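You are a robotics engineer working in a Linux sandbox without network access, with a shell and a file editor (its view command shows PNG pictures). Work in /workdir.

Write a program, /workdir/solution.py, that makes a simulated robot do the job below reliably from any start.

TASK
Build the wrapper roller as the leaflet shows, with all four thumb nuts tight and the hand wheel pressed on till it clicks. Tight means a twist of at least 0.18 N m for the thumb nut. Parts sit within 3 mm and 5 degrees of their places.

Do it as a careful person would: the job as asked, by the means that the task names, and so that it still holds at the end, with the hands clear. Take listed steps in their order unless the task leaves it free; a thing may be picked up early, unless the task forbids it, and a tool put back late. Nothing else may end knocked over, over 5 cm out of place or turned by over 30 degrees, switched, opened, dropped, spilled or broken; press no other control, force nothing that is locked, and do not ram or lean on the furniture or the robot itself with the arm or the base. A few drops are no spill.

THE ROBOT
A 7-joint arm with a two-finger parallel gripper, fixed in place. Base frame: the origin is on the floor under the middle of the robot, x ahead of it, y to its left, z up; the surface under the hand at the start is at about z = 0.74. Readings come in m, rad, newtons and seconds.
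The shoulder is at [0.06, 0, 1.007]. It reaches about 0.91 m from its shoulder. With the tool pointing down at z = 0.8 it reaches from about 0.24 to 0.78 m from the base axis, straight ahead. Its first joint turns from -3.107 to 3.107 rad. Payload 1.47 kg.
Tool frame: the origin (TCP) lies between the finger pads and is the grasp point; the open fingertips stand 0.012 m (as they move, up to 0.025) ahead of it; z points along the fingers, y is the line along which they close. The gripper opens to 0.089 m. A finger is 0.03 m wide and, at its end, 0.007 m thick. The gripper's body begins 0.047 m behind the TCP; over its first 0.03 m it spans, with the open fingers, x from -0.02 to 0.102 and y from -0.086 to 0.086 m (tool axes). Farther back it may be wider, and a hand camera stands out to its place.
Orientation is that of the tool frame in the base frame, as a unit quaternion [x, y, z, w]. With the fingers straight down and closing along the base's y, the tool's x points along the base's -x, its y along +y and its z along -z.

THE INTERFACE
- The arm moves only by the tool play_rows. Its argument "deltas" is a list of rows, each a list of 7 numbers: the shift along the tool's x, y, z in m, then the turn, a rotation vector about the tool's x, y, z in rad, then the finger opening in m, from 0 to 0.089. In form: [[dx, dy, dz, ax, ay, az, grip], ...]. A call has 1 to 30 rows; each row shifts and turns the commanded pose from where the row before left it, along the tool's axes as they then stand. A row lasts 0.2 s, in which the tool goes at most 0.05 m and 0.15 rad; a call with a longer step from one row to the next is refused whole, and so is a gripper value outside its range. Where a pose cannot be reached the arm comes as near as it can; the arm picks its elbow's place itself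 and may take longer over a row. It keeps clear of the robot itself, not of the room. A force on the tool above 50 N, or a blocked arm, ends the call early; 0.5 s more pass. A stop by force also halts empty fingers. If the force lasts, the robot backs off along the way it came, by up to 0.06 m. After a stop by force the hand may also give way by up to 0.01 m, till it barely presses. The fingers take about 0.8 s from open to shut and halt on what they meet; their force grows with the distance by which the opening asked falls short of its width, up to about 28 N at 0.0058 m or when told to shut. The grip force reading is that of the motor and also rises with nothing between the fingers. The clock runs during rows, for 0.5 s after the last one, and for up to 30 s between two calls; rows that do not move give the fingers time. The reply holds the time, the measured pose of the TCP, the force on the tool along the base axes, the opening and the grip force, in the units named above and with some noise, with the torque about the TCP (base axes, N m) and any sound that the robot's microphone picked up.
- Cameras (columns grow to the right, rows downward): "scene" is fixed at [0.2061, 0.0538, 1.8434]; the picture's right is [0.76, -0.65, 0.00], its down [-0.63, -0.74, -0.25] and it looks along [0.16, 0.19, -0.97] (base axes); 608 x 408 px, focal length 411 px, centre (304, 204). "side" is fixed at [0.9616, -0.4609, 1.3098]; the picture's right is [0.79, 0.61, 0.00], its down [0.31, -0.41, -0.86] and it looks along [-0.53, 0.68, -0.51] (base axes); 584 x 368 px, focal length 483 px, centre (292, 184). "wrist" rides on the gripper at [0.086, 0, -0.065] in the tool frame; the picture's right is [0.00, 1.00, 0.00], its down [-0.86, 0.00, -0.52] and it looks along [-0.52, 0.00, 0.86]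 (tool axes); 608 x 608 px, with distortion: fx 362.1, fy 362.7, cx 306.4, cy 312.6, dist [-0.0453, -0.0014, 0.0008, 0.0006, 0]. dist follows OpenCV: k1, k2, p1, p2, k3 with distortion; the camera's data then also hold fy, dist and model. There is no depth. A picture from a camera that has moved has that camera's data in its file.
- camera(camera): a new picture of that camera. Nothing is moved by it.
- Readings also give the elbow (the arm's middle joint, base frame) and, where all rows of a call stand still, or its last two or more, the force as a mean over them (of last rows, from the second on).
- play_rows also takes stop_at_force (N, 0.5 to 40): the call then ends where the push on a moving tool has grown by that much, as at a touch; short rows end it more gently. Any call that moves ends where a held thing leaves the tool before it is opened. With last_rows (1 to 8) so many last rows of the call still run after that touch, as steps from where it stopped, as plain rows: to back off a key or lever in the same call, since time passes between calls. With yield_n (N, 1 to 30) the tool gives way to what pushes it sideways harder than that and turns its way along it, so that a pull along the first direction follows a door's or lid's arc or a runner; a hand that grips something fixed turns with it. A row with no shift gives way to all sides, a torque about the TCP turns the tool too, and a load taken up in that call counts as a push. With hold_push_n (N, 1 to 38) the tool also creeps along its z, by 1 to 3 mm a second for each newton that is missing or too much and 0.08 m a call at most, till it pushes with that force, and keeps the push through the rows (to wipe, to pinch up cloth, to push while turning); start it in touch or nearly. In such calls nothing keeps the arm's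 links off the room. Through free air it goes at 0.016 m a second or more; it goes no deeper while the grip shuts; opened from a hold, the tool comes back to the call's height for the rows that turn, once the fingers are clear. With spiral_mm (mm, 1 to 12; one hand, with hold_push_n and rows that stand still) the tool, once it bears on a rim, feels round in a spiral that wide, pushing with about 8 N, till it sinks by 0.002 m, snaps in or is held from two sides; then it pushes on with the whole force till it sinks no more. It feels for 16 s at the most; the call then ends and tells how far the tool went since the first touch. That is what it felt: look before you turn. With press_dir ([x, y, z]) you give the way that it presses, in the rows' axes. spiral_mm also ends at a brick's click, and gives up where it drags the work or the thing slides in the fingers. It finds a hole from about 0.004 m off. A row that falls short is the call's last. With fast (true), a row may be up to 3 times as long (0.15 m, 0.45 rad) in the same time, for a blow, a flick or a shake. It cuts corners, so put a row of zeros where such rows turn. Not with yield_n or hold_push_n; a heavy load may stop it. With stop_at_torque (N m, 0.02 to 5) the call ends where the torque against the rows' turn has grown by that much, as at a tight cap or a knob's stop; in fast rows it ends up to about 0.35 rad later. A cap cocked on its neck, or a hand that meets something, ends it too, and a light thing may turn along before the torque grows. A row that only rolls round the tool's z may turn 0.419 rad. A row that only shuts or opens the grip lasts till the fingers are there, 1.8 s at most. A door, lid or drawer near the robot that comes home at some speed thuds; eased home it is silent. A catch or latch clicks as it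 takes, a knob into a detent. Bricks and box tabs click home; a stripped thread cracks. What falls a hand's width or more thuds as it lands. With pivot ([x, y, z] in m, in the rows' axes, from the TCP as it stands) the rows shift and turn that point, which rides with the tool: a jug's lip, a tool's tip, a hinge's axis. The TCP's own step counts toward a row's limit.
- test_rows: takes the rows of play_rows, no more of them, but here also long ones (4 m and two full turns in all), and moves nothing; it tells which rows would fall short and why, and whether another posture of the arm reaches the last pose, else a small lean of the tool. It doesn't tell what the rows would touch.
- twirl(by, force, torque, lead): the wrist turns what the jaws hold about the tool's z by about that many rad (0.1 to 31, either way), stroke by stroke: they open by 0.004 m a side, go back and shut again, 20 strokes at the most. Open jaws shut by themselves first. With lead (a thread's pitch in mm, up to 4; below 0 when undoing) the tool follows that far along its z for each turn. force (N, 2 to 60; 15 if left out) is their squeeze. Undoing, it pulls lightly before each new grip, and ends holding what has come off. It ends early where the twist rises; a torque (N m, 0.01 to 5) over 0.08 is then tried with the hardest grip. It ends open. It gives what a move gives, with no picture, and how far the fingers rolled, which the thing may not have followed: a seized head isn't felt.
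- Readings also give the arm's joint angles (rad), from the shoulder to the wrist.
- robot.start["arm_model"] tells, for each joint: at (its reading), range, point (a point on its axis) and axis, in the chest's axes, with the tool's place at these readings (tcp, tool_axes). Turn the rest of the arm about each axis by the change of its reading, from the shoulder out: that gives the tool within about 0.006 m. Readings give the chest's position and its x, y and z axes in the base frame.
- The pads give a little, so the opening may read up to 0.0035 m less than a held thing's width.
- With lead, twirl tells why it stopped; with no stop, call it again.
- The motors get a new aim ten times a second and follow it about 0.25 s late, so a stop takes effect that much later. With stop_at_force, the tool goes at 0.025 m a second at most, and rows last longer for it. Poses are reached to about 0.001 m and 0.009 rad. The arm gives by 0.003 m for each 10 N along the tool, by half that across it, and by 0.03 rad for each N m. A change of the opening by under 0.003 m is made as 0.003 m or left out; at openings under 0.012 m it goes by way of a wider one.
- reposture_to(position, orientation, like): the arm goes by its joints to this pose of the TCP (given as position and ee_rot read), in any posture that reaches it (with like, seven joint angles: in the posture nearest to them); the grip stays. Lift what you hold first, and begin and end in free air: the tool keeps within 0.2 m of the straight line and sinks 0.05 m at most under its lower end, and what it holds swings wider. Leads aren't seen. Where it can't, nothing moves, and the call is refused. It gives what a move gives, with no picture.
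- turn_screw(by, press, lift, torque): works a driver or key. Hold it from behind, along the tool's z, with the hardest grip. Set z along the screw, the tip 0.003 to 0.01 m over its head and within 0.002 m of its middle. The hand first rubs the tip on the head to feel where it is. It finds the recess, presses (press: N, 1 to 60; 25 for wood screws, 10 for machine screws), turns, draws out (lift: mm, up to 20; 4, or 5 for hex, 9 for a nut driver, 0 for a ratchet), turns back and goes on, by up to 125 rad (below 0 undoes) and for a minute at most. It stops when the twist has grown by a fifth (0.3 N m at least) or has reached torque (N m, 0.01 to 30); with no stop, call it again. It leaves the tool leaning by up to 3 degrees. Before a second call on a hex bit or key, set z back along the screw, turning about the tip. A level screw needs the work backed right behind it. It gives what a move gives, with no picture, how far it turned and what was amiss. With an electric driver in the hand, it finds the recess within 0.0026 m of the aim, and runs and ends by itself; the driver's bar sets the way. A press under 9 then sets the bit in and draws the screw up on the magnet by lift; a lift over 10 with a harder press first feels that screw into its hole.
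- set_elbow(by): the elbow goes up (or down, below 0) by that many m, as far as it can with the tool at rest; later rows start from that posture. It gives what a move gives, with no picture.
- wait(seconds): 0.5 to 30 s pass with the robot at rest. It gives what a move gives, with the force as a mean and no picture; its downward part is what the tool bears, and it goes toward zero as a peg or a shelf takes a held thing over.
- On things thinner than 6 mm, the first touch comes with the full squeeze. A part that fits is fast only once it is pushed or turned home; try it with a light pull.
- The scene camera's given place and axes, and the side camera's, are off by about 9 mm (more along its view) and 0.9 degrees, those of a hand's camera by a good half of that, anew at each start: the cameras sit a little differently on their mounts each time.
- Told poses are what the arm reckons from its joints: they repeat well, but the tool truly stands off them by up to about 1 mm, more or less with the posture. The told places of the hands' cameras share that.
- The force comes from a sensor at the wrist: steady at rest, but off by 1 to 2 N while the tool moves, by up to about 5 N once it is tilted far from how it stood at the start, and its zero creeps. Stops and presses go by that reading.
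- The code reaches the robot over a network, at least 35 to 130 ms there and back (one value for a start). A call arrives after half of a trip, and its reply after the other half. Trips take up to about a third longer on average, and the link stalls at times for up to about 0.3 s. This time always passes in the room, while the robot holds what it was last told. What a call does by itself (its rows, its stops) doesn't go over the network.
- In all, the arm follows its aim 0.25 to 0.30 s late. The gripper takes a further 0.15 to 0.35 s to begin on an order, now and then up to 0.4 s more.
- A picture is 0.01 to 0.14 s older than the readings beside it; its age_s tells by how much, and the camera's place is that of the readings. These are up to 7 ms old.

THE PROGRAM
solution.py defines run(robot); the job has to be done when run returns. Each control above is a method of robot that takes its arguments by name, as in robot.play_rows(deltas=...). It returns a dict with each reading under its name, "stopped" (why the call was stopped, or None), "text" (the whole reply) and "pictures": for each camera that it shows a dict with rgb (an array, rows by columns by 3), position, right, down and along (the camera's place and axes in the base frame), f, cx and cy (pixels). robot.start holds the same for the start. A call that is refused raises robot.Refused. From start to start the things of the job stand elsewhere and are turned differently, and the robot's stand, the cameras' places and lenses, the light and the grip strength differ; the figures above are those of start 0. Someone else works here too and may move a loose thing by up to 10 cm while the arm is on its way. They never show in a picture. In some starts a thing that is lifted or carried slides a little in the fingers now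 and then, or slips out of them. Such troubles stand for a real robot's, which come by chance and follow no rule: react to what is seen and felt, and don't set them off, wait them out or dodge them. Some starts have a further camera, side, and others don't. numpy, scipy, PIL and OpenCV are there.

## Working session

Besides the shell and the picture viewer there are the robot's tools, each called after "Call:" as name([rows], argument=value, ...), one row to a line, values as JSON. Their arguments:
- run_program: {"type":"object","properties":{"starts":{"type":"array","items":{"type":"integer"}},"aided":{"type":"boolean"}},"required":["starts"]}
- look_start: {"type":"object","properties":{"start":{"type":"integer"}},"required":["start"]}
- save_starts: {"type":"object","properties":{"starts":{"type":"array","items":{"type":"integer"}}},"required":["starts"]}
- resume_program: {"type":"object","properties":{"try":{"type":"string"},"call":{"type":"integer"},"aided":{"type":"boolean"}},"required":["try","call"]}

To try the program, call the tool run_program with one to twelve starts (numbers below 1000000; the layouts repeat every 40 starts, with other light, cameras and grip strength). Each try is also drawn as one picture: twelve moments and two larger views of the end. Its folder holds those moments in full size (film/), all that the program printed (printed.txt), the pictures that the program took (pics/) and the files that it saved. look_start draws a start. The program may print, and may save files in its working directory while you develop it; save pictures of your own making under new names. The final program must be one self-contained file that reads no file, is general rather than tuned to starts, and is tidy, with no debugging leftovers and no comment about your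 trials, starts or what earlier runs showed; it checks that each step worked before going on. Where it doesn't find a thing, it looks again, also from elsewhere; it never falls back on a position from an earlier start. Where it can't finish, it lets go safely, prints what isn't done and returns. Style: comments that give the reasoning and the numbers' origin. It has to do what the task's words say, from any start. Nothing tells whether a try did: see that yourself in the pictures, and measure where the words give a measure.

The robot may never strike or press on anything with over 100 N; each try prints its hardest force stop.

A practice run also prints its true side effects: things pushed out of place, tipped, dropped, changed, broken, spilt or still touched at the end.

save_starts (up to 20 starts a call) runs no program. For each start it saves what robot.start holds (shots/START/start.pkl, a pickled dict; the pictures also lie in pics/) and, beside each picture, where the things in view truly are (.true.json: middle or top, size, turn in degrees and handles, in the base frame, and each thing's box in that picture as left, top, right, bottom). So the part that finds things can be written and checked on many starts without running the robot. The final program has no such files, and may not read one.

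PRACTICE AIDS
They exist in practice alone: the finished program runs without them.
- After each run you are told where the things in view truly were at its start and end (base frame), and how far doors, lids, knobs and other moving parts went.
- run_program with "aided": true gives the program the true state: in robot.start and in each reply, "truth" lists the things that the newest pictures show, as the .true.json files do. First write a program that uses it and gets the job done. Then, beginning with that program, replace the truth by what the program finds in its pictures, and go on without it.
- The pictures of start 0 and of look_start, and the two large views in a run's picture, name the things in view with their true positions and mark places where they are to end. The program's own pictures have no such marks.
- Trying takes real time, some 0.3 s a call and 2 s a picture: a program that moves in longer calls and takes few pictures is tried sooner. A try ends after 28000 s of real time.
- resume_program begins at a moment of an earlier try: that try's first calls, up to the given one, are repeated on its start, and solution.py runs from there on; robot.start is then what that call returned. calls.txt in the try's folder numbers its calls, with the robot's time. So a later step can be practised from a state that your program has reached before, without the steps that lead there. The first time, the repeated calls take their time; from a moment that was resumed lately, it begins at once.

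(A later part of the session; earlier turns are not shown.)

```bash
cd /workdir && cat src/30_vision.py
```

```text
# --------------------------------------------------------------------------
# Seeing: shapes are matched to the edges in the wrist camera's pictures
# --------------------------------------------------------------------------

# How far a fit may move a thing, as spreads along and about its axes.
ON_TABLE = np.array([10, 10, 0.3, 1e-4, 1e-4, 0.3])
LEVEL = ON_TABLE * [1, 1, 0.01, 1, 1, 1]
ANYHOW = np.array([8, 8, 8, 0.25, 0.25, 0.25])
MOUNT_SPREAD = np.array([6, 6, 6, 0.012, 0.012, 0.012])
WIDE_SEARCH = (12, 10, 8, 6, 4, 3, 2, 2)        # pixels round an edge's expected place
LOWEST_ROW = 545        # below it, the gripper's body can be in the picture
# Ranges of log brightness, red over blue and green over both, against the table.
COLOURS = {'red': [(-3, 1), (0.25, 3), (-3, -0.12)], 'yellow': [(-2, 1), (0.3, 3), (0.04, 1)],
           'blue': [(-2, 0), (-3, -0.27), (-1, 0.1)], 'teal': [(-2, 1), (-3, -0.25), (0.1, 1)],
           'black': [(-4, -0.5), (-0.45, 0.45), (-0.2, 0.2)], 'white': [(-0.3, 1), (-0.4, -0.03), (-0.12, 0.12)],
           'grey': [(-0.8, 0.7), (-0.45, -0.02), (-0.15, 0.1)]}


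def sample(image, uv):
    uv = uv.astype(np.float32)
    return cv2.remap(image, uv[..., 0], uv[..., 1], cv2.INTER_LINEAR, borderMode=cv2.BORDER_REPLICATE)


def lookup(image, uv):
    """The nearest pixels' values, for any number of places."""
    u, v = uv.astype(int).T
    return image[v.clip(0, len(image) - 1), u.clip(0, image.shape[1] - 1)]


def edge_field(image, faint):
    """Edge directions as unit vectors of twice their angle, so that it does
    not matter which side is brighter. They fade out below the `faint` slope."""
    gx, gy = (cv2.Sobel(image, -1, 1 - k, k, scale=1 / 8) for k in (0, 1))
    xx, yy, xy = (cv2.transform(a * b, np.ones((1, 3))) for a, b in ((gx, gx), (gy, gy), (gx, gy)))
    return np.stack([xx - yy, 2 * xy]) / (xx + yy + faint ** 2)


class View:
    """A picture, freed of distortion, with the tool's pose and opening."""

    def __init__(self, picture, tool, opening):
        self.K = np.array([[picture['f'], 0, picture['cx']],
                           [0, picture.get('fy', picture['f']), picture['cy']], [0, 0, 1]])
        rgb = np.array(picture['rgb'], np.float32)
        grid = cv2.initUndistortRectifyMap(self.K, np.array(picture.get('dist', [0.0] * 5)), None,
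                                           self.K, rgb.shape[1::-1], cv2.CV_32FC1)
        self.rgb = cv2.GaussianBlur(cv2.remap(rgb, *grid, cv2.INTER_CUBIC).clip(0, 255), (0, 0), 0.6)
        # The root lifts the faint edges of black parts.
        self.image = 16 * np.sqrt(self.rgb + 8)
        # Colours count against the table's round about, which takes out light and cast.
        table = cv2.medianBlur(cv2.resize(self.rgb, None, fx=1 / 8, fy=1 / 8).astype(np.uint8), 25)
        ratio = np.log((self.rgb + 2) / (cv2.resize(table, rgb.shape[1::-1]) + np.float32(2)))
        self.tint = cv2.transform(ratio, np.array([[1 / 3, 1 / 3, 1 / 3], [1, 0, -1], [-0.5, 1, -0.5]]))
        self.tool, self.fingers = tool, finger_shape(round(opening))

    def pixels(self, P):
        return (P / P[:, 2:].clip(1)) @ self.K[:2].T

    def of_colour(self, name):
        return cv2.inRange(self.tint, *np.array(COLOURS[name], float).T) / np.float32(255)

    def nearest_edges(self, uv, normals, reach):
        """For each pixel, the way along its normal to the likeliest edge, and
        that edge's weight from 0 to 1."""
        along = np.arange(-reach - 1, reach + 1.1, 0.5)
        lines = uv[:, None] + normals[:, None] * along[:, None]
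        aside = normals[:, None, ::-1] * [-1, 1]
        profile = sum(sample(self.image, lines + k * aside) for k in (-1, 0, 1)) / 3
        slope = norm(profile[:, 2:] - profile[:, :-2], axis=2)
        before, peak, after, along = slope[:, :-2], slope[:, 1:-1], slope[:, 2:], along[2:-2]
        merit = np.sqrt(peak) * np.exp(-0.5 * (along / (0.6 * reach)) ** 2)
        merit *= (peak > before) & (peak >= after) & (peak > 3)
        best = np.arange(len(uv)), merit.argmax(1)
        fine = 0.25 * (before - after)[best] / (before - 2 * peak + after)[best].clip(None, -1e-6)
        return along[best[1]] + fine.clip(-0.5, 0.5), (merit[best] > 0) * (peak[best] / 18).clip(0, 1)


class Sight:
    """Knows the camera's place on the hand and the things that may hide others."""

    def __init__(self, mount):
        self.mount = self.told_mount = mount
        self.things = []

    def camera(self, view):
        return view.tool @ self.mount

    def shown(self, X, view, but=None):
        """Which points lie in the picture, behind no finger and no known thing."""
        camera = self.camera(view)
        P = apply(inv(camera), X)
        u, v = view.pixels(P).T
        shown = (P[:, 2] > 30) & (u > 4) & (u < view.rgb.shape[1] - 5) & (v > 4) & (v < LOWEST_ROW)
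        others = [(t.shape, t.pose) for t in self.things if t is not but]
        for shape, T in [(view.fingers, view.tool)] + others:
            if shown.any():
                shown[shown] = ~shape.hides(apply(inv(T), X[shown]), apply(inv(T), camera[:3, 3]))
        return shown

    def edges(self, thing, view):
        """The thing's edge points in view: in its own and the camera's axes,
        with their normals in the picture and a weight by their length there."""
        M = inv(self.camera(view)) @ thing.pose
        i = thing.shape.outline(inv(M)[:3, 3])
        i = i[self.shown(apply(thing.pose, thing.shape.points[i]), view, thing)]
        X = thing.shape.points[i]
        run = view.pixels(apply(M, X + thing.shape.spans[i])) - view.pixels(apply(M, X))
        length = norm(run, axis=1) + 1e-9
        return X, apply(M, X), run[:, ::-1] * [1, -1] / length[:, None], (length / 3).clip(0, 1)

    def fit(self, thing, views, spread=ON_TABLE, reaches=(4, 3, 2, 2), axes=None, calibrate=False):
        """Moves the thing onto the pictures' edges, which are looked for
        within `reaches` pixels in turn. `spread` holds along `axes` (level ones
        through the thing by default). To `calibrate` moves the camera too."""
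        axes = pose(*thing.pose[:3, 3]) if axes is None else axes
        start = thing.pose
        stiffness = np.r_[spread, MOUNT_SPREAD * (1 if calibrate else 1e-6)] ** -2.0
        for reach in reaches:
            rows, gaps, weights = [], [], []
            for view in views:
                X, P, normals, weight = self.edges(thing, view)
                if len(X):
                    gap, strength = view.nearest_edges(view.pixels(P), normals, reach)
                    # Pixels along the normal for each mm that the point moves before the camera.
                    g = normals * np.diag(view.K)[:2] / P[:, 2:]
                    g = np.c_[g, -(g * P[:, :2]).sum(1) / P[:, 2]]
                    h, Q = g @ (inv(self.camera(view)) @ axes)[:3, :3], apply(inv(axes) @ thing.pose, X)
                    rows.append(np.c_[h, np.cross(Q, h), -g, -np.cross(P, g)])
                    gaps.append(gap)
                    weights.append(weight * strength)
            if not rows:
                return
            J, gaps, weights = np.vstack(rows), np.concatenate(gaps), np.concatenate(weights)
            moved = [inv(axes) @ thing.pose @ inv(start) @ axes, inv(self.told_mount) @ self.mount]
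            so_far = np.r_[moved[0][:3, 3], rotvec(moved[0]), np.r_[moved[1][:3, 3], rotvec(moved[1])] * calibrate]
            change = np.zeros(12)
            for scale in reach * np.array([0.6, 0.4, 0.3, 0.25, 0.2, 0.2]):
                # Errors along one edge are alike, so each point counts as a tenth of a measurement.
                w = 0.1 * weights / (1 + ((gaps - J @ change) / scale) ** 2)
                change = np.linalg.solve((J.T * w) @ J + np.diag(stiffness), (J.T * w) @ gaps - stiffness * so_far)
            thing.pose = axes @ twist(change[:6]) @ inv(axes) @ thing.pose
            if calibrate:
                self.mount = self.mount @ twist(change[6:])

    def support(self, thing, views):
        """How well the pictures' edges run along the thing's: 1 at best, about
        0 where it is not. Little of it in view counts for little."""
        total, amount = 0.0, 8.0
        for view in views:
            _, P, normals, weight = self.edges(thing, view)
            if len(P):
                uv = view.pixels(P)[:, None]
                across, along = (norm(np.diff(sample(view.image, uv + d[:, None] * [[-1], [1]]), axis=1)[:, 0], axis=1)
                                 for d in (normals, normals[:, ::-1] * [-1, 1]))
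                total += weight @ ((across ** 2 - along ** 2) / (across ** 2 + along ** 2 + 5 ** 2))
                amount += weight.sum()
        return total / amount

    def best_fit(self, thing, views, starts, spread=ON_TABLE, reaches=WIDE_SEARCH[2:], axes=None):
        """Fits from each start and leaves the thing at the best; returns its support."""
        options = []
        for start in starts:
            thing.pose = start
            self.fit(thing, views, spread, reaches, axes)
            options.append((self.support(thing, views), thing.pose))
        support, thing.pose = max(options, key=lambda o: o[0])
        return support

    def colour_share(self, thing, views):
        """How much of the thing's first prism shows in its kind's colour."""
        skin, hits = thing.shape.prisms[0].skin(thing.shape.radius / 12), [0]
        for view in views:
            M = inv(self.camera(view)) @ thing.pose
            X = skin[self.shown(apply(thing.pose, skin), view, thing) & ~thing.shape.hides(skin, inv(M)[:3, 3])]
            if len(X):
                hits += list(sample(view.of_colour(thing.kind.colour), view.pixels(apply(M, X))[None])[0])
        return np.mean(hits)

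    def plan_field(self, layers, corner, cells, cell, height):
        """The edges and the colour of all views, laid onto a level plane. What
        truly lies at its height falls into one place; all else thins out."""
        grid = np.array([[cell, 0, corner[0]], [0, cell, corner[1]], [0, 0, height], [0, 0, 1]])
        field, count = np.zeros((3, cells, cells), np.float32), np.full((cells, cells), 0.3, np.float32)
        for view, layer, free in layers:
            H = view.K @ inv(self.camera(view))[:3] @ grid
            flags = cv2.INTER_LINEAR | cv2.WARP_INVERSE_MAP
            seen = cv2.warpPerspective(free, H, (cells, cells), flags=flags)
            x, y, w, h = cv2.boundingRect(seen)
            if min(w, h) > 3:
                plan = cv2.warpPerspective(layer, H @ [[1, 0, x], [0, 1, y], [0, 0, 1]], (w, h), flags=flags)
                part = np.s_[..., y:y + h, x:x + w]
                field[part] += np.array([*edge_field(plan[..., :3], 3.0), plan[..., 3]]) * seen[part]
                count[part] += seen[part]
        return field / count

    def covered(self, view, shapes):
        """The picture's mask of the given shapes at their poses, and of the hand."""
        mask = np.zeros(view.rgb.shape[:2], np.uint8)
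        mask[LOWEST_ROW:] = mask[:3] = mask[:, :3] = mask[:, -3:] = 1
        for shape, T in [(view.fingers, view.tool)] + shapes:
            for prism in shape.prisms:
                ends = apply(inv(self.camera(view)) @ T, prism.edges[:, :2].reshape(-1, 3)).reshape(-1, 2, 3)
                P = np.linspace(ends[:, 0], ends[:, 1], 8).reshape(-1, 3)
                if (P[:, 2] > 20).sum() > 2:
                    cv2.fillConvexPoly(mask, cv2.convexHull(view.pixels(P[P[:, 2] > 20]).astype(np.int32)), 1)
        return mask

    def candidates(self, kind, stance, views, centre, reach, count):
        """The poses on the table, within `reach` of `centre`, at which the
        outline and colour of a kind, as seen from above, match best."""
        shape, zenith = kind.shape, apply(inv(stance), 1e5 * UP + [1, 2, 0])
        cell = float(np.clip(shape.radius / 25, 1.6, 3))
        i = shape.outline(zenith)
        i = i[apply(stance, shape.points[i])[:, 2] < 140]       # higher up, few views overlap
        spans = shape.spans[i] @ stance[:3, :3].T
        lengths = norm(spans[:, :2], axis=1)
        chosen = np.searchsorted(np.cumsum(lengths), np.linspace(0.005, 0.995, 70) * lengths.sum())
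        angles = np.arctan2(spans[chosen, 1], spans[chosen, 0])
        top = shape.prisms[0].skin(shape.radius / 12)
        upper = ~shape.hides(top, zenith) & shape.holds(top - zenith / norm(zenith))
        top = top[upper] if upper.any() else top
        X = apply(stance, np.vstack([shape.points[i[chosen]], top[np.linspace(0, len(top) - 1, 23).astype(int)]]))
        levels = np.round(X[:, 2] / (2 * cell))
        radius = norm(X[:, :2], axis=1).max()
        inner, rim = int(2 * reach / cell), int(radius / cell) + 2
        corner = np.array(centre[:2]) - reach - rim * cell
        layers = []
        for view in views:
            blur = 0.4 * cell * view.K[0, 0] / (self.camera(view)[2, 3] - TABLE)
            layer = cv2.GaussianBlur(np.dstack([view.image, view.of_colour(kind.colour)]), (0, 0), blur)
            layers.append((view, layer, 1 - cv2.dilate(self.covered(view, []), np.ones((7, 7)))))
        fields = {level: self.plan_field(layers, corner, inner + 2 * rim, cell, TABLE + X[levels == level, 2].mean())
                  for level in set(levels)}
        best, best_yaw = np.full((inner, inner), -1e3, np.float32), np.zeros((inner, inner), np.float32)
        for yaw in steps(0, kind.period if stance is kind.stance else 2 * np.pi, 1.5 * cell / radius)[:-1]:
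            places = np.round(apply(pose(yaw=yaw), X)[:, :2] / cell).astype(int) + rim
            shares = [(-np.cos(2 * a), -np.sin(2 * a), 0) for a in angles + yaw] + [(0, 0, 1)] * 23
            score = np.zeros_like(best)
            for (x, y), level, share in zip(places, levels, shares):
                for k in np.flatnonzero(share):
                    cv2.scaleAdd(fields[level][k, y:y + inner, x:x + inner], share[k], score, score)
            best_yaw[score > best] = yaw
            best = np.maximum(best, score)
        ys, xs = np.nonzero(best == cv2.dilate(best, np.ones((5, 5))))
        first = np.argsort(-best[ys, xs])[:count]
        return [pose(*(corner + (np.array([x, y]) + rim) * cell), TABLE, best_yaw[y, x]) @ stance
                for x, y in zip(xs[first], ys[first])]

    def middle_of(self, colour, views):
        """The median place on the table of all that has a colour."""
        places = [np.zeros((1, 3))]
        for view in views:
            v, u = np.nonzero(view.of_colour(colour)[:LOWEST_ROW])
            camera = self.camera(view)
            rays = np.c_[u, v, np.ones(len(u))] @ inv(view.K).T @ camera[:3, :3].T
            places.append(camera[:3, 3] + rays * (TABLE - camera[2, 3]) / rays[:, 2:])
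        return np.median(np.vstack(places), 0)

    def find_frame(self, views):
        """The frame, with the camera's true place fitted along with it. From
        above it looks much the same after half a turn, so both ways are tried."""
        options = []
        for T in self.candidates(FRAME, FRAME.stance, views, self.middle_of('red', views), 250, 2):
            for turn in (0, np.pi):
                frame, self.mount = Thing(FRAME, T @ spin(turn * UP, FRAME.shape.middle)), self.told_mount
                self.fit(frame, views, LEVEL, WIDE_SEARCH, calibrate=True)
                options.append((self.support(frame, views), frame, self.mount))
        support, frame, self.mount = max(options, key=lambda o: o[0])
        return frame if support > 0.5 else None

    def find(self, kind, views, centre, reach, stances=None, colour=0.3):
        """The things of a kind that the pictures show and that are not known
        yet, best first."""
        found = []
        for stance in stances or [kind.stance]:
            for T in self.candidates(kind, stance, views, centre, reach, 5 + 3 * kind.count):
                thing = Thing(kind, T)
                support = self.best_fit(thing, views, [T], reaches=(10, 8, 6, 4, 3, 2)[2 * (kind.shape.radius < 100):])
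                if support > 0.4 and self.colour_share(thing, views) > colour:
                    found.append((support, thing))
        apart = []
        for _, thing in sorted(found, key=lambda o: -o[0]):
            if not any(thing.overlaps(other) for other in self.things + apart):
                apart.append(thing)
        return apart

    def blobs(self, kind, views, centre, reach):
        """The middles of whatever the views agree to show in a kind's colour,
        up to 150 mm over the table and apart from all known things. Largest first."""
        spans = [steps(c - reach, c + reach, 6) for c in centre[:2]] + [TABLE + steps(4, 150, 6)]
        X = np.stack(np.meshgrid(*spans), -1).reshape(-1, 3)
        hits = np.array([lookup(view.of_colour(kind.colour), view.pixels(apply(inv(self.camera(view)), X)))
                         for view in views])
        X, hits = X[hits.sum(0) >= 2], hits[:, hits.sum(0) >= 2]
        votes = sum(self.shown(X, view) * (2 * hit - 1) for view, hit in zip(views, hits))
        free = cKDTree(np.vstack([t.skin() for t in self.things])).query(X)[0] > 5
        X, votes, middles = X[free & (votes >= 2)], votes[free & (votes >= 2)] ** 3, []
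        size = norm(np.ptp(kind.shape.prisms[0].corners, axis=0)) / 2
        while len(X) and len(middles) < 3:
            near = max(cKDTree(X).query_ball_point(X, size), key=lambda i: votes[i].sum())
            middles.append(np.average(X[near], 0, votes[near]))
            rest = norm(X - middles[-1], axis=1) > 1.5 * size
            X, votes = X[rest], votes[rest]
        return middles

    def fit_anyhow(self, thing, views, starts, hops):
        """For a part that leans on something. From the best start it hops on by chance
        turns, about one of its corners or its own axes, and keeps what fits better."""
        shape, chance = thing.shape, np.random.default_rng(len(starts))

        def trial(start):
            support = self.best_fit(thing, views, [start], ANYHOW, (12, 8, 5, 3, 2))
            sunk = TABLE - 2 - apply(thing.pose, shape.corners)[:, 2].min()
            return support - 0.05 * max(sunk, 0), thing.pose

        top = best(map(trial, starts))
        for hop in range(hops):
            if hop % 3:
                turn = spin(chance.normal(0, min(0.3, 10 / shape.radius), 3), chance.choice(shape.corners))
            else:
                turn = spin(chance.choice(np.eye(3)) * chance.choice([np.pi, chance.uniform(-3, 3)]), shape.centre)
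            top = best([top, trial(top[1] @ turn)])
        support, thing.pose = top
        return support

    def find_leaning(self, kind, views, centre, reach):
        """Parts that lie in no level stance, found by their colour; best first."""
        found, slopes = [], steps(-0.5, 0.5, 0.25) if kind.shape.radius > 100 else [0]
        for middle in self.blobs(kind, views, centre, reach):
            thing = Thing(kind, pose())
            starts = [pose(*middle, yaw) @ spin([0, slope, 0]) @ rigid(T[:3, :3]) @ pose(*-kind.shape.core)
                      for T in kind.stances for yaw in np.radians(range(0, 360, 15)) for slope in slopes]
            support = self.fit_anyhow(thing, views, starts, 60)
            if support > 0.4 and self.colour_share(thing, views) > 0.3:
                found.append((support, thing))
        return [thing for _, thing in sorted(found, key=lambda o: -o[0])]

    def strangers(self, views, cleared):
        """Points in things of unknown shape: places that every view shows in
        another colour than the table's, and that have such places under them.
        `cleared` is a polygon within which none is looked for."""
        plan = np.stack(np.meshgrid(steps(-300, 1000, 6), steps(-900, 900, 6)), -1)
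        outside = cleared.depth(np.c_[plan.reshape(-1, 2), np.zeros(plan.size // 2)]).reshape(plan.shape[:2]) < -10
        maps = []
        for view in views:
            known = cv2.dilate(self.covered(view, [(t.shape, t.pose) for t in self.things]), np.ones((9, 9)))
            odd = (abs(cv2.GaussianBlur(view.tint, (0, 0), 1)) > [0.6, 0.25, 0.12]).any(2) & (known == 0)
            odd = cv2.dilate(odd.astype(np.uint8), np.ones((9, 9)))
            maps.append(np.where(known > 0, 0, np.where(odd > 0, 1, -100)))
        points, standing = [], outside.astype(np.uint8)
        for z in TABLE + steps(10, 250, 10):
            X = np.c_[plan[standing > 0], np.full(standing.sum(), z)]
            votes = np.zeros(len(X))
            for view, verdicts in zip(views, maps):
                votes += lookup(verdicts, view.pixels(apply(inv(self.camera(view)), X)))
            points.append(X[votes >= 2])
            standing[standing > 0] = votes >= 2
            standing = cv2.dilate(standing, np.ones((3, 3))) * outside
        return np.vstack(points)
```

```bash
cd /workdir && cat src/40_arm.py src/45_plan.py
```

```text
# --------------------------------------------------------------------------
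# The arm
# --------------------------------------------------------------------------

# Link sizes, as they follow from the joints' places in the arm's model.
SHOULDER = np.array([60.0, 0.0, 1007.0])
UPPER_ARM, FOREARM = 297.7, 351.2
FOREARM_CRANK = 0.223               # the forearm's own axis against its chord
WRIST_BACK, WRIST_ASIDE = 247.0, 76.0   # the sixth joint, seen from the TCP
ROLL_LIMIT = 2.9                    # the last joint ends at 3.05 rad


def azimuth_of(point):
    return np.arctan2(point[1], point[0] - SHOULDER[0])


def polar(T):
    """A tool pose as azimuth, radius, height, lean (2) and roll. Straight
    lines in these swing round the robot and never cross the wrist's stop."""
    azimuth = azimuth_of(T[:3, 3])
    local = pose(yaw=-azimuth) @ T
    axis = np.cross(-UP, local[:3, 2])
    lean = axis / max(norm(axis), 1e-9) * np.arccos(np.clip(-local[2, 2], -1, 1))
    return np.array([azimuth, norm(T[:2, 3] - SHOULDER[:2]), T[2, 3], *lean[:2], yaw_of(spin(-lean) @ local)])


def from_polar(p):
    azimuth, radius, z, lean_x, lean_y, roll = p
    turned = spin([lean_x, lean_y, 0]) @ downward([0, 0, 0], roll + np.pi)
    return pose(*SHOULDER[:2], 0, azimuth) @ shifted(turned, [radius, 0, z])


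def posture(T):
    """The sixth joint's place, seen from the shoulder, and the forearm's direction, with the elbow up."""
    z = T[:3, 2]
    d = T[:3, 3] - WRIST_BACK * z - SHOULDER
    across = d - (d @ z) * z
    wrist = d - WRIST_ASIDE * across / norm(across)
    span = norm(wrist)
    bend = np.arccos(min(1.0, (span ** 2 + FOREARM ** 2 - UPPER_ARM ** 2) / (2 * span * FOREARM)))
    pitch = np.arcsin(wrist[2] / span) - bend - FOREARM_CRANK
    return wrist, np.r_[np.cos(pitch) * wrist[:2] / norm(wrist[:2]), np.sin(pitch)]


def arm_boxes(T):
    """Cubes round the wrist and the forearm, in the tool's axes."""
    wrist, forearm = posture(T)
    middles = apply(inv(T), SHOULDER + wrist - np.outer([0, 90, 180], forearm))
    return np.repeat(middles, 2, 1) + [-48, 48] * 3


def spare_reach(T):
    """How many mm the elbow could still stretch; negative where the pose is
    out of reach, folds the wrist too far or lies beyond the wrist's roll."""
    wrist, forearm = posture(T)
    roll = np.arctan2(forearm @ T[:3, 1], forearm @ T[:3, 0])
    plain_roll = polar(T)[5]
    if max(abs(roll), abs(plain_roll)) > ROLL_LIMIT or abs(roll - plain_roll) > 1.2:
        return -1e3
    if forearm @ T[:3, 2] > 0.97 or norm(wrist[:2]) < 175:
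        return -1e3
    return UPPER_ARM + FOREARM - norm(wrist)


def within_reach(T):
    """The pose, leant outward about the TCP as far as its reach needs."""
    p = polar(T)
    for _ in range(25):
        if not -500 < spare_reach(from_polar(p)) < 8:
            break
        p[4] -= 0.02
    return from_polar(p)


def arc(a, b):
    """Row-sized steps from one polar pose to another, all within reach."""
    d = b - a
    length = norm([d[0] * max(a[1], b[1]), d[1], d[2]])
    n = int(np.ceil(max(length / 38, (abs(d[0] + d[5]) + norm(d[3:5])) / 0.13)))
    return [within_reach(from_polar(a + d * (i + 1) / n)) for i in range(n)]


def swing(start, goal, height, radius=1e3):
    """The way between two poses at a height, drawn in to `radius` meanwhile."""
    a, b = polar(start), polar(goal)
    a[2], b[2] = max(a[2], height), max(b[2], height)
    drawn_in = [np.r_[p[0], min(p[1], radius), p[2:]] for p in (a, b)]
    corners = [a] + drawn_in + [b]
    return [within_reach(from_polar(a))] + [T for p, q in zip(corners, corners[1:]) for T in arc(p, q)]


class Setback(Exception):
    """A step did not work; the program looks again and tries anew."""


class Unfinished(Exception):
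    """The job cannot be carried on."""


class Arm:
    """Moves the tool by rows. Rows add up on the commanded pose, so that is
    kept here (`aim`) beside the measured one (`pose`)."""

    def __init__(self, robot):
        self.robot = robot
        self.heard = ''
        self.load = 0.0         # the width of what the fingers hold
        self.read(robot.start)
        self.aim, self.grip = self.pose, WIDEST

    def read(self, reply):
        self.reply = reply
        self.pose = rigid(Rotation.from_quat(reply['ee_rot']).as_matrix(), 1e3 * np.array(reply['position']))
        self.opening = 1e3 * reply['opening']
        self.heard += ''.join(line for line in reply['text'].splitlines() if line.startswith('heard'))
        if self.load and (self.opening < self.load / 2 or 'left the tool' in str(reply['stopped'])):
            self.load, self.aim = 0.0, self.pose
            raise Setback('a part slipped out of the fingers')

    def play(self, rows, **options):
        """True if the rows ran to their end."""
        self.read(self.robot.play_rows(deltas=np.array(rows, float).tolist(), **options))
        ended = not self.reply['stopped']
        if not ended or 'hold_push_n' in options or norm(self.pose[:3, 3] - self.aim[:3, 3]) > 8:
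            self.aim = self.pose
        return ended

    def feel(self, *goals, step=40.0, **options):
        """Straight lines through the goals; False if something stops the tool.
        Rows stay under the 50 mm and 0.15 rad that are allowed."""
        rows, aims, last = [], [], self.aim
        for goal in goals:
            n = int(max(norm(goal[:3, 3] - last[:3, 3]) / step, norm(rotvec(inv(last) @ goal)) / 0.14)) + 1
            for T in [between(last, goal, (i + 1) / n) for i in range(n)]:
                d = inv(last) @ T
                rows.append([*d[:3, 3] / 1e3, *rotvec(d), self.grip / 1e3])
                aims.append(T)
                last = T
        for i in range(0, len(rows), 30):
            self.aim = aims[i:i + 30][-1]
            if not self.play(rows[i:i + 30], **options):
                return False
        return True

    def move(self, *goals, **options):
        if not self.feel(*goals, **options):
            raise Setback(f"a move was stopped: {self.reply['stopped']}")

    def rest(self):
        """After a move the arm creeps on by a mm or so."""
        self.read(self.robot.wait(seconds=0.5))

    def settle(self, goal):
        """Brings the measured pose onto the goal, which a plain move misses by up to 1 mm."""
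        for _ in range(4):
            self.rest()
            error = inv(self.pose) @ goal
            if norm(error[:3, 3]) < 0.35 and norm(rotvec(error)) < 0.005:
                break
            self.aim = self.pose
            self.move(goal, stop_at_force=8)
        self.aim = self.pose

    def travel(self, way, goal):
        """Up to the way's start, along it and down to the goal."""
        way = arc(polar(self.aim), polar(way[0])) + way[1:]
        for i in range(0, len(way), 18):
            self.move(*way[i:i + 18])
            self.raise_elbow()
        # A few mrad of error in `aim` grow to mm over a swing; take most of that back.
        self.aim = between(self.aim, self.pose, 0.7)
        self.move(*arc(polar(self.aim), polar(goal))[:-1], goal)

    def raise_elbow(self):
        """Rows let the elbow wander sideways, which eats into the wrist's roll."""
        q = [float(angle) for angle in self.reply['joint angles']]
        if abs(q[2]) > 0.25:
            q[0], q[2], q[4], q[6] = float(polar(self.aim)[0]), 0.0, 0.0, float(-polar(self.aim)[5])
            with contextlib.suppress(self.robot.Refused):
                self.read(self.robot.reposture_to(
                    position=(self.aim[:3, 3] / 1e3).tolist(), like=q,
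                    orientation=Rotation.from_matrix(self.aim[:3, :3]).as_quat().tolist()))

    def fingers(self, opening):
        if min(opening, WIDEST) != self.grip:
            self.grip = min(opening, WIDEST)
            self.play([[0, 0, 0, 0, 0, 0, self.grip / 1e3]])

    def spiral(self, direction):
        """Feels round for the hole while pressing along a direction of the room."""
        self.play([[0, 0, 0, 0, 0, 0, self.grip / 1e3]] * 3, hold_push_n=10, spiral_mm=3,
                  press_dir=(direction @ self.pose[:3, :3]).tolist())

    def twirl(self, angle, torque):
        """Screws down by an angle; returns why it ended early, if it did."""
        self.read(self.robot.twirl(by=angle, torque=torque))
        self.aim, self.grip = self.pose, self.opening
        return self.reply['stopped'] or ''


# --------------------------------------------------------------------------
# Planning: which hold, which way, which view
# --------------------------------------------------------------------------

AMPLE = 12.0            # more room than this brings nothing
SPARE_REACH = 6.0       # nearer to full stretch the arm gets sluggish
GAPE = 12.0             # the fingers open this much wider than what they take
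LEAST_DIP = 0.46        # the tool points at least 27 degrees under the level
HOOK_OPENING = 50.0     # the fingers, as they go down behind the frame's plate
NO_POINTS = np.zeros((0, 3))


class Obstacles:
    """Points that the hand keeps away from. Near the things that it works
    on (`close`), whose place is known best, 6 mm less will do. `failures` are
    poses of the tool at which something went wrong."""

    def __init__(self, things, strangers, failures, close):
        self.failures = failures
        skins = [t.skin() for t in things] + [strangers]
        slack = [6.0 if t in close else -4.0 if t.kind is LEAFLET else 0.0 for t in things] + [3.0]
        order = np.argsort(np.vstack(skins)[:, 2])
        self.points, self.slack = np.vstack(skins)[order], np.repeat(slack, [len(X) for X in skins])[order]

    def room(self, tool, boxes):
        """The least gap between the hand's boxes and anything else."""
        if tool[2, 2] > -0.9:
            boxes = np.vstack([boxes, arm_boxes(tool)])
        lowest = floor_gap(tool, boxes)
        first = np.searchsorted(self.points[:, 2], lowest - 25)
        P, slack, room = apply(inv(tool), self.points[first:]), self.slack[first:], min(25, 3 * (lowest - TABLE))
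        low, high = boxes[:, 0::2], boxes[:, 1::2]
        near = ((P > low.min(0) - 25) & (P < high.max(0) + 25)).all(1)
        gaps = np.maximum(low - P[near, None], P[near, None] - high).max(2).min(1) + slack[near]
        return gaps.min(initial=room)

    def doubt(self, tool):
        """A cost for each failure within 8 mm and 12 degrees."""
        return 8 * sum((abs(tool - T) < [0.2, 0.2, 0.2, 8]).all() for T in self.failures)

    def merit(self, tools, boxes, need):
        """The room at the tightest of some poses; None if it or the reach falls short."""
        least = AMPLE
        if tools[0][2, 2] > -LEAST_DIP or any(spare_reach(tool) < SPARE_REACH for tool in tools):
            return None
        for tool in tools:
            least = min(least, self.room(tool, boxes))
            if least < need:
                return None
        return least


def best_turn(kind, T, hold, way, gape, obstacles, need):
    """The merit of the best among a part's like poses, and the tool's pose for it."""
    found, tools = None, [T @ turn @ hold.tool for turn in kind.alike]
    # Other things being equal, the fingers close level and the wrist is in the middle of its roll.
    tools = [(12 * abs(tool[2, 1]) + 0.3 * abs(polar(tool)[5]) + obstacles.doubt(tool), tool)
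             for tool in tools if tool[2, 2] < -LEAST_DIP]
    for cost, tool in sorted(tools, key=lambda o: o[0]):
        if found and found[0] >= AMPLE - cost:
            break
        merit = obstacles.merit(way(tool), hand_boxes(hold.width + gape), need)
        found = best([found, merit and (merit - cost, tool)])
    return found


def pick_way(tool):
    return [tool, shifted(tool, 25 * UP), tool @ pose(z=-35), tool @ pose(z=-70)]


def clear_of_table(T, ways):
    """Of the holds of a part at a pose over z = 0, the best for each direction of the tool."""
    found = {}
    for hold in ways:
        tool = T @ hold.tool
        if tool[2, 2] < -LEAST_DIP and floor_gap(tool, hand_boxes(hold.width)) > 2:
            found.setdefault((hold.tool[:3, :3].round(2) + 0.0).tobytes() + bytes([int(hold.width)]), hold)
    return list(found.values())


def holds_of(thing):
    if thing.upright():
        return thing.kind.holds
    T = shifted(thing.pose, -TABLE * UP)
    return [h for h in pinches(thing.shape, T[2, :3]) if floor_gap(T @ h.tool, hand_boxes(h.width)) > 2]


def turnings(thing, ways):
    """Ways to bring a part nearer to its handiest stance, best first: the hold, the
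    pose in which it is let go and the stance that it then takes. The hand leans one
    way to take it and the other way to put it; the last 14 degrees it may fall."""
    shape, up, home = thing.shape, thing.pose[2, :3], thing.kind.stances[0][2, :3]
    options = []
    for stance in thing.kind.stances:
        goal = stance[2, :3]
        if goal @ home > up @ home - 0.2:
            rest, short, shorter = (lying(shape, goal + share * up) for share in (0, 0.25, 0.4))
            falls_home = goal @ up < 0.5 and apply(shorter, shape.centre)[2] > apply(short, shape.centre)[2]
            for extra, T in enumerate([rest, short][:1 + falls_home]):
                options += [(hold.cost + extra + 8 * (T @ hold.tool)[2, 2] - 30 * goal @ home, hold, T, stance)
                            for hold in clear_of_table(T, ways)]
    return [o[1:] for o in sorted(options, key=lambda o: o[0])]


def onward_holds(kind, stance):
    """Some holds with which the work would go on from a stance."""
    thing, home = Thing(kind, pose(z=TABLE) @ stance), kind.stances[0][2, :3]
    if stance is kind.stances[0]:
        return clear_of_table(stance, holds_of(thing))[:1]
    return [hold for hold, _, goal in turnings(thing, holds_of(thing)) if (goal - stance)[2, :3] @ home > 0.2][:4]


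def reach_to_nuts(F):
    """The reach to spare at the farthest nut of a frame at this pose. Other parts
    can be put in with a leaning tool, but the nuts are twirled by an upright one."""
    places = [apply(F @ seat, [0, 0, 35]) for kind, seat in STEPS if kind is NUT]
    return min(spare_reach(downward(place, azimuth_of(place) + np.pi)) for place in places)


class Plan:
    """Take the thing with the tool at `grasp`, and bring it to `goal`: a pose
    in the frame's axes, or on the table for a stop on the way."""

    def __init__(self, thing, hold, grasp, release, frame=None):
        self.thing, self.hold, self.frame = thing, hold, frame
        self.early, self.tries = thing.kind.early, 0
        self.in_hand = self.as_taken = inv(grasp) @ thing.pose
        self.goal = (inv(frame.pose) if frame else pose()) @ release @ self.in_hand

    def grasp(self):
        return self.thing.pose @ inv(self.in_hand)

    def release(self):
        return (self.frame.pose if self.frame else pose()) @ self.goal @ inv(self.in_hand)

    def follow(self, tool):
        self.thing.pose = tool @ self.in_hand
        return self.thing


class Planner:
    def __init__(self, sight):
        self.sight = sight
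        self.strangers, self.failures = NO_POINTS, []
        self.patch = None           # where the parts were laid out: surely table

    def obstacles(self, but=None, close=()):
        return Obstacles([t for t in self.sight.things if t is not but], self.strangers, self.failures, close)

    def built(self, thing):
        return self.obstacles(thing, [t for t in self.sight.things if t.seat is not None])

    def direct(self, thing, frame, seat, need):
        """The best plan that brings the thing to its seat in one go."""
        kind, chosen = thing.kind, None
        if not thing.upright() and thing.pose[2, :3] @ kind.stances[0][2, :3] < 0.97:
            return None
        around, built = self.obstacles(close=[thing, thing.stand]), self.built(thing)
        way_in = np.outer(steps(kind.early / norm(kind.entry), 1, 0.3), frame.pose[:3, :3] @ kind.entry)
        ways = holds_of(thing)
        for hold in ways if thing.upright() else clear_of_table(kind.stances[0], ways):
            if chosen and chosen[0] >= 2 * AMPLE - hold.cost:
                break
            put = best_turn(kind, frame.pose @ seat, hold, lambda T: [shifted(T, d) for d in way_in], 1, built, 4.5)
            take = put and best_turn(kind, thing.pose, hold, pick_way, GAPE, around, need)
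            if take:
                chosen = best([chosen, (take[0] + put[0] - hold.cost, Plan(thing, hold, take[1], put[1], frame))])
        return chosen and chosen[1]

    def spots(self, thing, avoid):
        """Free places on the table within easy reach, the near and roomy ones first."""
        X = np.stack(np.meshgrid(steps(-300, 800, 15), steps(-700, 700, 15), [TABLE]), -1).reshape(-1, 3)
        radius = norm(X[:, :2] - SHOULDER[:2], axis=1)
        X = X[(self.patch.depth(X) > thing.shape.radius) & (radius > 360) & (radius < 660)]
        points = np.vstack([self.obstacles(thing).points, avoid])
        gaps = cKDTree(points[:, :2]).query(X[:, :2])[0] - thing.shape.radius
        order = np.argsort(norm(X - thing.middle(), axis=1) / 30 - gaps.clip(None, 60))
        return X[order[gaps[order] > 0]][:80:5]

    def put_down(self, thing, hold, grasp, rest, stance, onward, spots):
        """A plan that lets the thing go at one of the spots, turned so that it can be taken again."""
        around, boxes = self.obstacles(thing), hand_boxes(hold.width + GAPE)
        for spot in spots:
            places = [pose(*spot, yaw) @ pose(*-apply(rest, thing.shape.middle)[:2]) for yaw in steps(0, 6, 0.3)]
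            found = None
            for place in sorted(places, key=lambda P: abs(polar(P @ rest @ hold.tool)[5])):
                release = place @ rest @ hold.tool
                if around.merit(pick_way(release), boxes, 5):
                    again = best(best_turn(thing.kind, place @ stance, h, pick_way, GAPE, around, 5) for h in onward)
                    found = best([found, (again and again[0] if onward else 0, release)])
                if found and found[0] > AMPLE - 1:
                    break
            if found:
                return Plan(thing, hold, grasp, found[1])
        return None

    def relay(self, thing, need, avoid=NO_POINTS):
        """A plan that sets the thing down where and how it is easier to take."""
        around, spots, onward = self.obstacles(close=[thing, thing.stand]), self.spots(thing, avoid), {}
        for hold, rest, stance in turnings(thing, holds_of(thing)):
            take = best_turn(thing.kind, thing.pose, hold, pick_way, GAPE, around, need)
            if take:
                if id(stance) not in onward:
                    onward[id(stance)] = onward_holds(thing.kind, stance)
                plan = self.put_down(thing, hold, take[1], rest, stance, onward[id(stance)], spots)
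                if plan:
                    return plan
        return None

    def put_away(self, held):
        """A plan that gets a part out of the hand, however it sits there."""
        thing, spots = held.thing, self.spots(held.thing, NO_POINTS)
        hold = Hold(inv(held.in_hand), held.hold.point, held.hold.width, 0)
        plans = (self.put_down(thing, hold, thing.pose @ hold.tool, rest, stance, onward, spots)
                 for _, rest, stance in turnings(thing, [hold]) + [(hold, lying(thing.shape, thing.pose[2, :3]), None)]
                 for onward in ([] if stance is None else onward_holds(thing.kind, stance), []))
        plan = next(filter(None, plans), None)
        if not plan:
            raise Unfinished(f'there is no place for the {thing.kind.name}')
        return plan

    def pull(self, frame):
        """The tool's pose with its fingertips 13 mm behind the frame's plate, and the
        least pull that brings all nuts within reach; None if there is no such way."""
        side = np.sign((frame.pose[:3, 3] - SHOULDER) @ frame.pose[:3, 1])
        inward, around = -side * frame.pose[:3, 1], self.obstacles(close=[frame])
        distance = next((d for d in range(2, 140, 2) if reach_to_nuts(shifted(frame.pose, d * inward)) > 10), None)
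        behind = apply(frame.pose, [-5, side * ((side * PLATE.corners[:, 1]).max() + 13), 2.5])
        for lean in np.radians([20, 25, 15, 30, 10, 35]) if distance else []:
            tool = downward(behind, np.arctan2(inward[1], inward[0]), -lean) @ pose(15, 0, -tip_length(HOOK_OPENING))
            if around.merit([tool, shifted(tool, 25 * UP)], hand_boxes(HOOK_OPENING), 5):
                return tool, distance * inward
        return None

    def route(self, start, goal, opening, load=None):
        """The lowest swing that keeps the hand and its load clear of everything."""
        around, boxes = self.obstacles(load), hand_boxes(round(opening))
        if load:
            corners = apply(inv(start) @ load.pose, load.shape.corners)
            boxes = np.vstack([boxes, np.c_[corners.min(0), corners.max(0)].ravel()])
        lowest, options = max(start[2, 3], goal[2, 3]), []
        for height, radius in itertools.product(steps(lowest, max(lowest, 1150), 20), (1e3, 560)):
            way = swing(start, goal, height, radius)
            room = min(around.room(between(A, B, share), boxes)
                       for A, B in zip(way, way[1:] + way[-1:]) for share in (0, 0.5))
            if room > 18:
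                return way
            options.append((room - height / 50, way))
        return best(options)[1]

    def eyes(self, target, distance, tilts, headings):
        """Poses within reach and clear of everything from which the camera looks at a point."""
        around, mount = self.obstacles(), self.sight.mount
        for heading, tilt in itertools.product(np.radians(headings), np.radians(tilts)):
            tool = downward([0, 0, 0], azimuth_of(target) + heading, tilt)
            tool = shifted(tool, target - apply(tool @ mount, [0, 0, distance]))
            if spare_reach(tool) > 10 and around.room(tool, SWEEP) > 12:
                yield tool
```

```bash
cd /workdir && cat src/48_scout.py
```

```text
# --------------------------------------------------------------------------
# Looking round
# --------------------------------------------------------------------------

# The pads fix a held part across the fingers; along them it can slide and swing.
IN_HAND = np.array([4, 0.4, 4, 0.005, 0.15, 0.008])
AS_TAKEN = np.array([0.7, 0.3, 0.7, 0.005, 0.02, 0.008])
# The arm's own error of about 1 mm shows as a shift of the frame.
FRAME_SPREAD = np.array([2, 2, 0.7, 1e-4, 1e-4, 0.01])
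IN_PLACE = 2.7          # mm; 3 are allowed


def camera_pose(picture):
    axes = Rotation.from_matrix(np.c_[picture['right'], picture['down'], picture['along']])
    return rigid(axes.as_matrix(), 1e3 * np.array(picture['position']))


class Scout:
    """Moves the wrist camera about and keeps track of where everything is."""

    def __init__(self, robot):
        self.robot, self.arm = robot, Arm(robot)
        self.sight = Sight(inv(self.arm.pose) @ camera_pose(robot.start['pictures']['wrist']))
        self.planner = Planner(self.sight)
        self.frame = self.view = None
        self.held = None        # the plan whose part is in the hand
        self.lost_at = None     # where a part has gone missing
        self.shams = [0 * UP]   # where a near look found no part after all

    def go(self, goal):
        load = self.held and self.held.follow(self.arm.aim)
        self.arm.travel(self.planner.route(self.arm.aim, goal, self.arm.opening, load), goal)

    def set_fingers(self, opening):
        """Rises first, till the empty fingers have room to move."""
        if opening != self.arm.grip:
            around = self.planner.obstacles()
            tools = (within_reach(shifted(self.arm.aim, z * UP)) for z in range(15, 200, 15))
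            if around.room(self.arm.aim, SWEEP) < 8:
                self.arm.move(next((tool for tool in tools if around.room(tool, SWEEP) > 8), self.arm.aim))
            self.arm.fingers(opening)

    def look(self, tool=None):
        if tool is not None:
            self.go(tool)
        self.arm.rest()
        picture = self.robot.camera(camera='wrist')['pictures']['wrist']
        self.view = View(picture, camera_pose(picture) @ inv(self.sight.told_mount), self.arm.opening)
        if self.held:
            self.held.follow(self.view.tool)
        return self.view

    def ring(self, radius, azimuths, tilt):
        """Views from 400 mm over the table, along a circle round the robot."""
        views = []
        for azimuth in azimuths:
            tool = downward([0, 0, 0], azimuth + np.pi, np.radians(tilt))
            eye = apply(pose(*SHOULDER[:2], TABLE + 400, azimuth), [radius, 0, 0])
            views.append(self.look(shifted(tool, eye - apply(tool, self.sight.mount[:3, 3]))))
        return views

    def overview(self, offset):
        """An inner ring over the whole table, an outer one round the red frame."""
        views = self.ring(420, np.radians(offset + np.arange(100, -71, -34)), -22)
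        centre = self.frame.middle() if self.frame else self.sight.middle_of('red', views)
        return views + self.ring(600, azimuth_of(centre) + np.radians(offset + np.arange(-42, 55, 24)), -26)

    def views_of(self, target, distance, headings, tilts=(0, -10, 10, -20, 20, -30, -40)):
        """A view from each heading, from farther off where there is no room."""
        eyes = [next((tool for more in (0, 35, 70, 110) for tool in self.planner.eyes(target, distance + more, tilts, [heading])),
                     None) for heading in headings]
        return [self.look(tool) for tool in eyes if tool is not None]

    def loose(self, kinds=PARTS):
        return [t for t in self.sight.things if t.kind in kinds and t.seat is None]

    def lacking(self, kind):
        return kind.count - sum(t.kind is kind for t in self.sight.things)

    def survey(self):
        """Finds the frame, learns from it how the camera really sits, then finds the parts."""
        sight, views = self.sight, []
        self.set_fingers(WIDEST)
        for offset in (0, -15):
            views += self.overview(offset)
            self.frame = sight.find_frame(views)
            if self.frame:
                break
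        else:
            raise Unfinished('the frame was not found')
        self.frame.seat = pose()
        sight.things.append(self.frame)
        sight.things += sight.find(LEAFLET, views, 1.15 * self.frame.middle(), 300, colour=0.15)[:1]
        near = self.views_of(self.frame.pose[:3, 3] + 60 * UP, 240, (300, 240, 180, 120, 60))
        sight.fit(self.frame, views + near, LEVEL, WIDE_SEARCH[1:], calibrate=True)
        for again in (False, True):
            if again and any(map(self.lacking, PARTS)):
                views += self.overview(-15)
            for kind in filter(self.lacking, PARTS):
                for thing in sight.find(kind, views, 0.9 * self.frame.middle(), 560)[:self.lacking(kind)]:
                    thing.stand = kind.stand and Thing(Kind('stand', 1, None, kind.stand), thing.pose)
                    sight.things += filter(None, [thing, thing.stand])
        laid_out = np.vstack([t.skin() for t in sight.things if t.kind is not LEAFLET])
        self.planner.patch = patch(laid_out)
        self.planner.strangers = sight.strangers(views, patch(np.vstack([laid_out, [0, 0, 0]])))

    def lose(self, thing):
        self.sight.things.remove(thing)
        self.lost_at = np.r_[thing.middle()[:2], TABLE]

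    def take_stock(self, views, centre, reach):
        """Checks the loose parts in view, as a falling one may have knocked
        them. Then looks for all that lack, lying anyhow on the table or the plate."""
        sight, doubtful = self.sight, []
        for thing in self.loose():
            if sum(sight.edges(thing, view)[3].sum() for view in views) > 60:
                was, middle = thing.pose, thing.middle()
                if sight.best_fit(thing, views, [was], reaches=(4, 3, 2, 2)) < 0.45:
                    thing.pose = was
                    sight.things.remove(thing)
                    doubtful.append(thing)
                thing.unsure |= norm(thing.middle() - middle) > 3
        for kind, floor in itertools.product(PARTS, (0, 14)):
            if self.lacking(kind):
                stances = [shifted(T, floor * UP) for T in kind.stances + [kind.stance] * bool(kind.stand)]
                found = sight.find(kind, views, *((self.frame.middle(), 150) if floor else (centre, reach)), stances)
                self.take_in(t for t in found if self.floor_at(t.middle()) == floor)
        self.take_in(doubtful)
        for kind in filter(self.lacking, PARTS):
            self.take_in(sight.find_leaning(kind, views, centre, reach))

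    def take_in(self, things):
        """Notes parts that were seen from afar, as many as lack."""
        shams = cKDTree(np.vstack([self.planner.strangers, self.shams]))
        for thing in things:
            apart = shams.query(thing.middle())[0] > 15 and not any(map(thing.overlaps, self.sight.things))
            if apart and self.lacking(thing.kind):
                thing.unsure = True
                self.sight.things.append(thing)

    def floor_at(self, point):
        return 14 * (PLATE.depth(apply(inv(self.frame.pose), [[*point[:2], TABLE + 7]]))[0] > 0)

    def search(self, kind):
        """Looks round the place where a part went missing, then over the whole table."""
        self.set_fingers(WIDEST)
        if self.lost_at is not None:
            self.take_stock(self.views_of(self.lost_at, 340, (280, 215, 145, 80)), self.lost_at, 230)
        self.lost_at = None
        for offset in (0, -15):
            if self.lacking(kind):
                self.take_stock(self.overview(offset), 0.9 * self.frame.middle(), 560)
        if not self.loose([kind]):
            raise Unfinished(f'no {kind.name} was found')

    def examine(self, thing):
        """Near, slanting views settle how a part lies."""
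        sight, kind, middle = self.sight, thing.kind, thing.middle()
        self.set_fingers(WIDEST)
        views = self.views_of(middle, 130 + 1.2 * thing.shape.radius, (320, 250, 180, 110, 40), (20, 10, 0, -10, -20, -30))
        place = pose(*middle[:2], TABLE + self.floor_at(middle))
        starts = [place @ pose(yaw=yaw) @ pose(*-apply(T, thing.shape.middle)[:2]) @ T
                  for T in kind.stances for yaw in np.radians(range(0, 360, 30))]
        sight.best_fit(thing, views, [thing.pose] + starts, ON_TABLE)
        level, support = thing.pose, sight.support(thing, views)
        if sight.fit_anyhow(thing, views, [level], 120 if support < 0.62 else 0) < support + 0.06:
            thing.pose = level
        # Turned over, a bearing differs only by its grooves, and the wheel by its handle.
        flips = [thing.pose @ spin(np.pi * axis, thing.shape.core) for axis in np.eye(4, 3, -1)]
        if sight.best_fit(thing, views, [T @ turn for T in flips for turn in kind.alike], reaches=()) < 0.4:
            self.shams.append(middle)
            self.lose(thing)
            raise Setback(f'the {kind.name} was not at its place')
        if not kind.stand:
            # Of the poses that look the same, the one in a listed stance is what the planner knows.
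            ups = np.array(kind.stances)[:, 2, :3]
            thing.pose = max((thing.pose @ turn for turn in kind.alike), key=lambda T: (ups @ T[2, :3]).max().round(2))
        thing.unsure = False

    def see_frame(self, views):
        """Brings the frame's pose up to date; if it has been moved, finds it anew."""
        sight, frame = self.sight, self.frame
        level = pose(*frame.pose[:2, 3], TABLE, yaw_of(frame.pose))
        moved = sight.best_fit(frame, views, [level], FRAME_SPREAD) < 0.4
        if moved:
            views = self.views_of(frame.middle(), 330, (260, 180, 100))
            starts = [T @ spin(turn * UP, frame.shape.middle) for turn in (0, np.pi)
                      for T in sight.candidates(FRAME, FRAME.stance, views, frame.middle(), 160, 2)]
            sight.best_fit(frame, views, [level] + starts, LEVEL, WIDE_SEARCH)
        for thing in sight.things:
            if thing.seat is not None:
                thing.pose = frame.pose @ thing.seat
        if moved:
            raise Setback('the frame was not at its place')

    def see_load(self, view):
        """Finds how the part sits in the fingers, and returns the support. One view tells
        its distance only to a few mm, so the pose in which it was taken counts unless
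        another fits clearly better: the more so, the farther it would have slid."""
        plan, thing = self.held, self.held.thing
        axes, taken = view.tool @ pose(*plan.hold.point), view.tool @ plan.as_taken

        def trial(x, z, swing, spread=IN_HAND, toll=0.15):
            start = axes @ twist([x, 0, z, 0, swing, 0]) @ inv(axes) @ taken
            support = self.sight.best_fit(thing, [view], [start], spread, axes=axes)
            way = norm(apply(thing.pose - taken, thing.shape.corners), axis=1).mean()
            return support - toll - 0.005 * way, (support, thing.pose)

        # It slides mostly the way that its weight pulls.
        down = -view.tool[2, [0, 2]]
        trials = [trial(*d * down, swing) for d in range(-5, 16, 5) for swing in (-0.3, 0, 0.3)]
        trials += [trial(x, z, 0) for x in (-5, 5) for z in (0, 6)] + [trial(0, 0, 0, AS_TAKEN, 0)]
        support, thing.pose = best(trials)[1]
        plan.in_hand = inv(view.tool) @ thing.pose
        return support

    def inspect(self, thing):
        """Looks at a part that was let go at its seat, from where most of it shows.
        Returns how far it is out of place, or None if it is not to be seen."""
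        sight = self.sight

        def in_view(tool):
            view = copy.copy(self.view)
            view.tool, view.fingers = tool, finger_shape(WIDEST)
            return sight.edges(thing, view)[3].sum()

        self.set_fingers(WIDEST)
        eyes = [tool for distance in (150, 220) for tool in self.planner.eyes(
            thing.middle(), distance + thing.shape.radius, (-20, 0, 15), range(40, 321, 20))]
        eyes.sort(key=in_view, reverse=True)
        out = thing.kind.entry / norm(thing.kind.entry)
        spread, views, offset = np.r_[0.7 + 4 * out, 0.03, 0.03, 0.03], [], None
        while eyes and len(views) < 3:
            # One view leaves the distance open, so in doubt others from elsewhere are added.
            views.append(self.look(eyes[0]))
            eyes = [tool for tool in eyes if tool[:3, 0] @ self.view.tool[:3, 0] < 0.5]
            self.see_frame(views)
            seated, axes = thing.pose, rigid(self.frame.pose[:3, :3], thing.middle())
            home = sight.best_fit(thing, views, [seated], spread, (4, 3, 2, 2), axes), thing.pose
            starts = [shifted(seated, d * axes[:3, :3] @ out) for d in steps(4, norm(thing.kind.entry), 4)]
            proud = sight.best_fit(thing, views, starts, spread, (4, 3, 2, 2), axes), thing.pose
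            support, thing.pose = proud if proud[0] > home[0] + 0.1 else home
            offset = norm(thing.middle() - axes[:3, 3]) if support > 0.33 else None
            if offset is not None and offset < 2:
                break
        if offset is not None and offset < IN_PLACE:
            thing.pose = self.frame.pose @ thing.seat
        return offset
```

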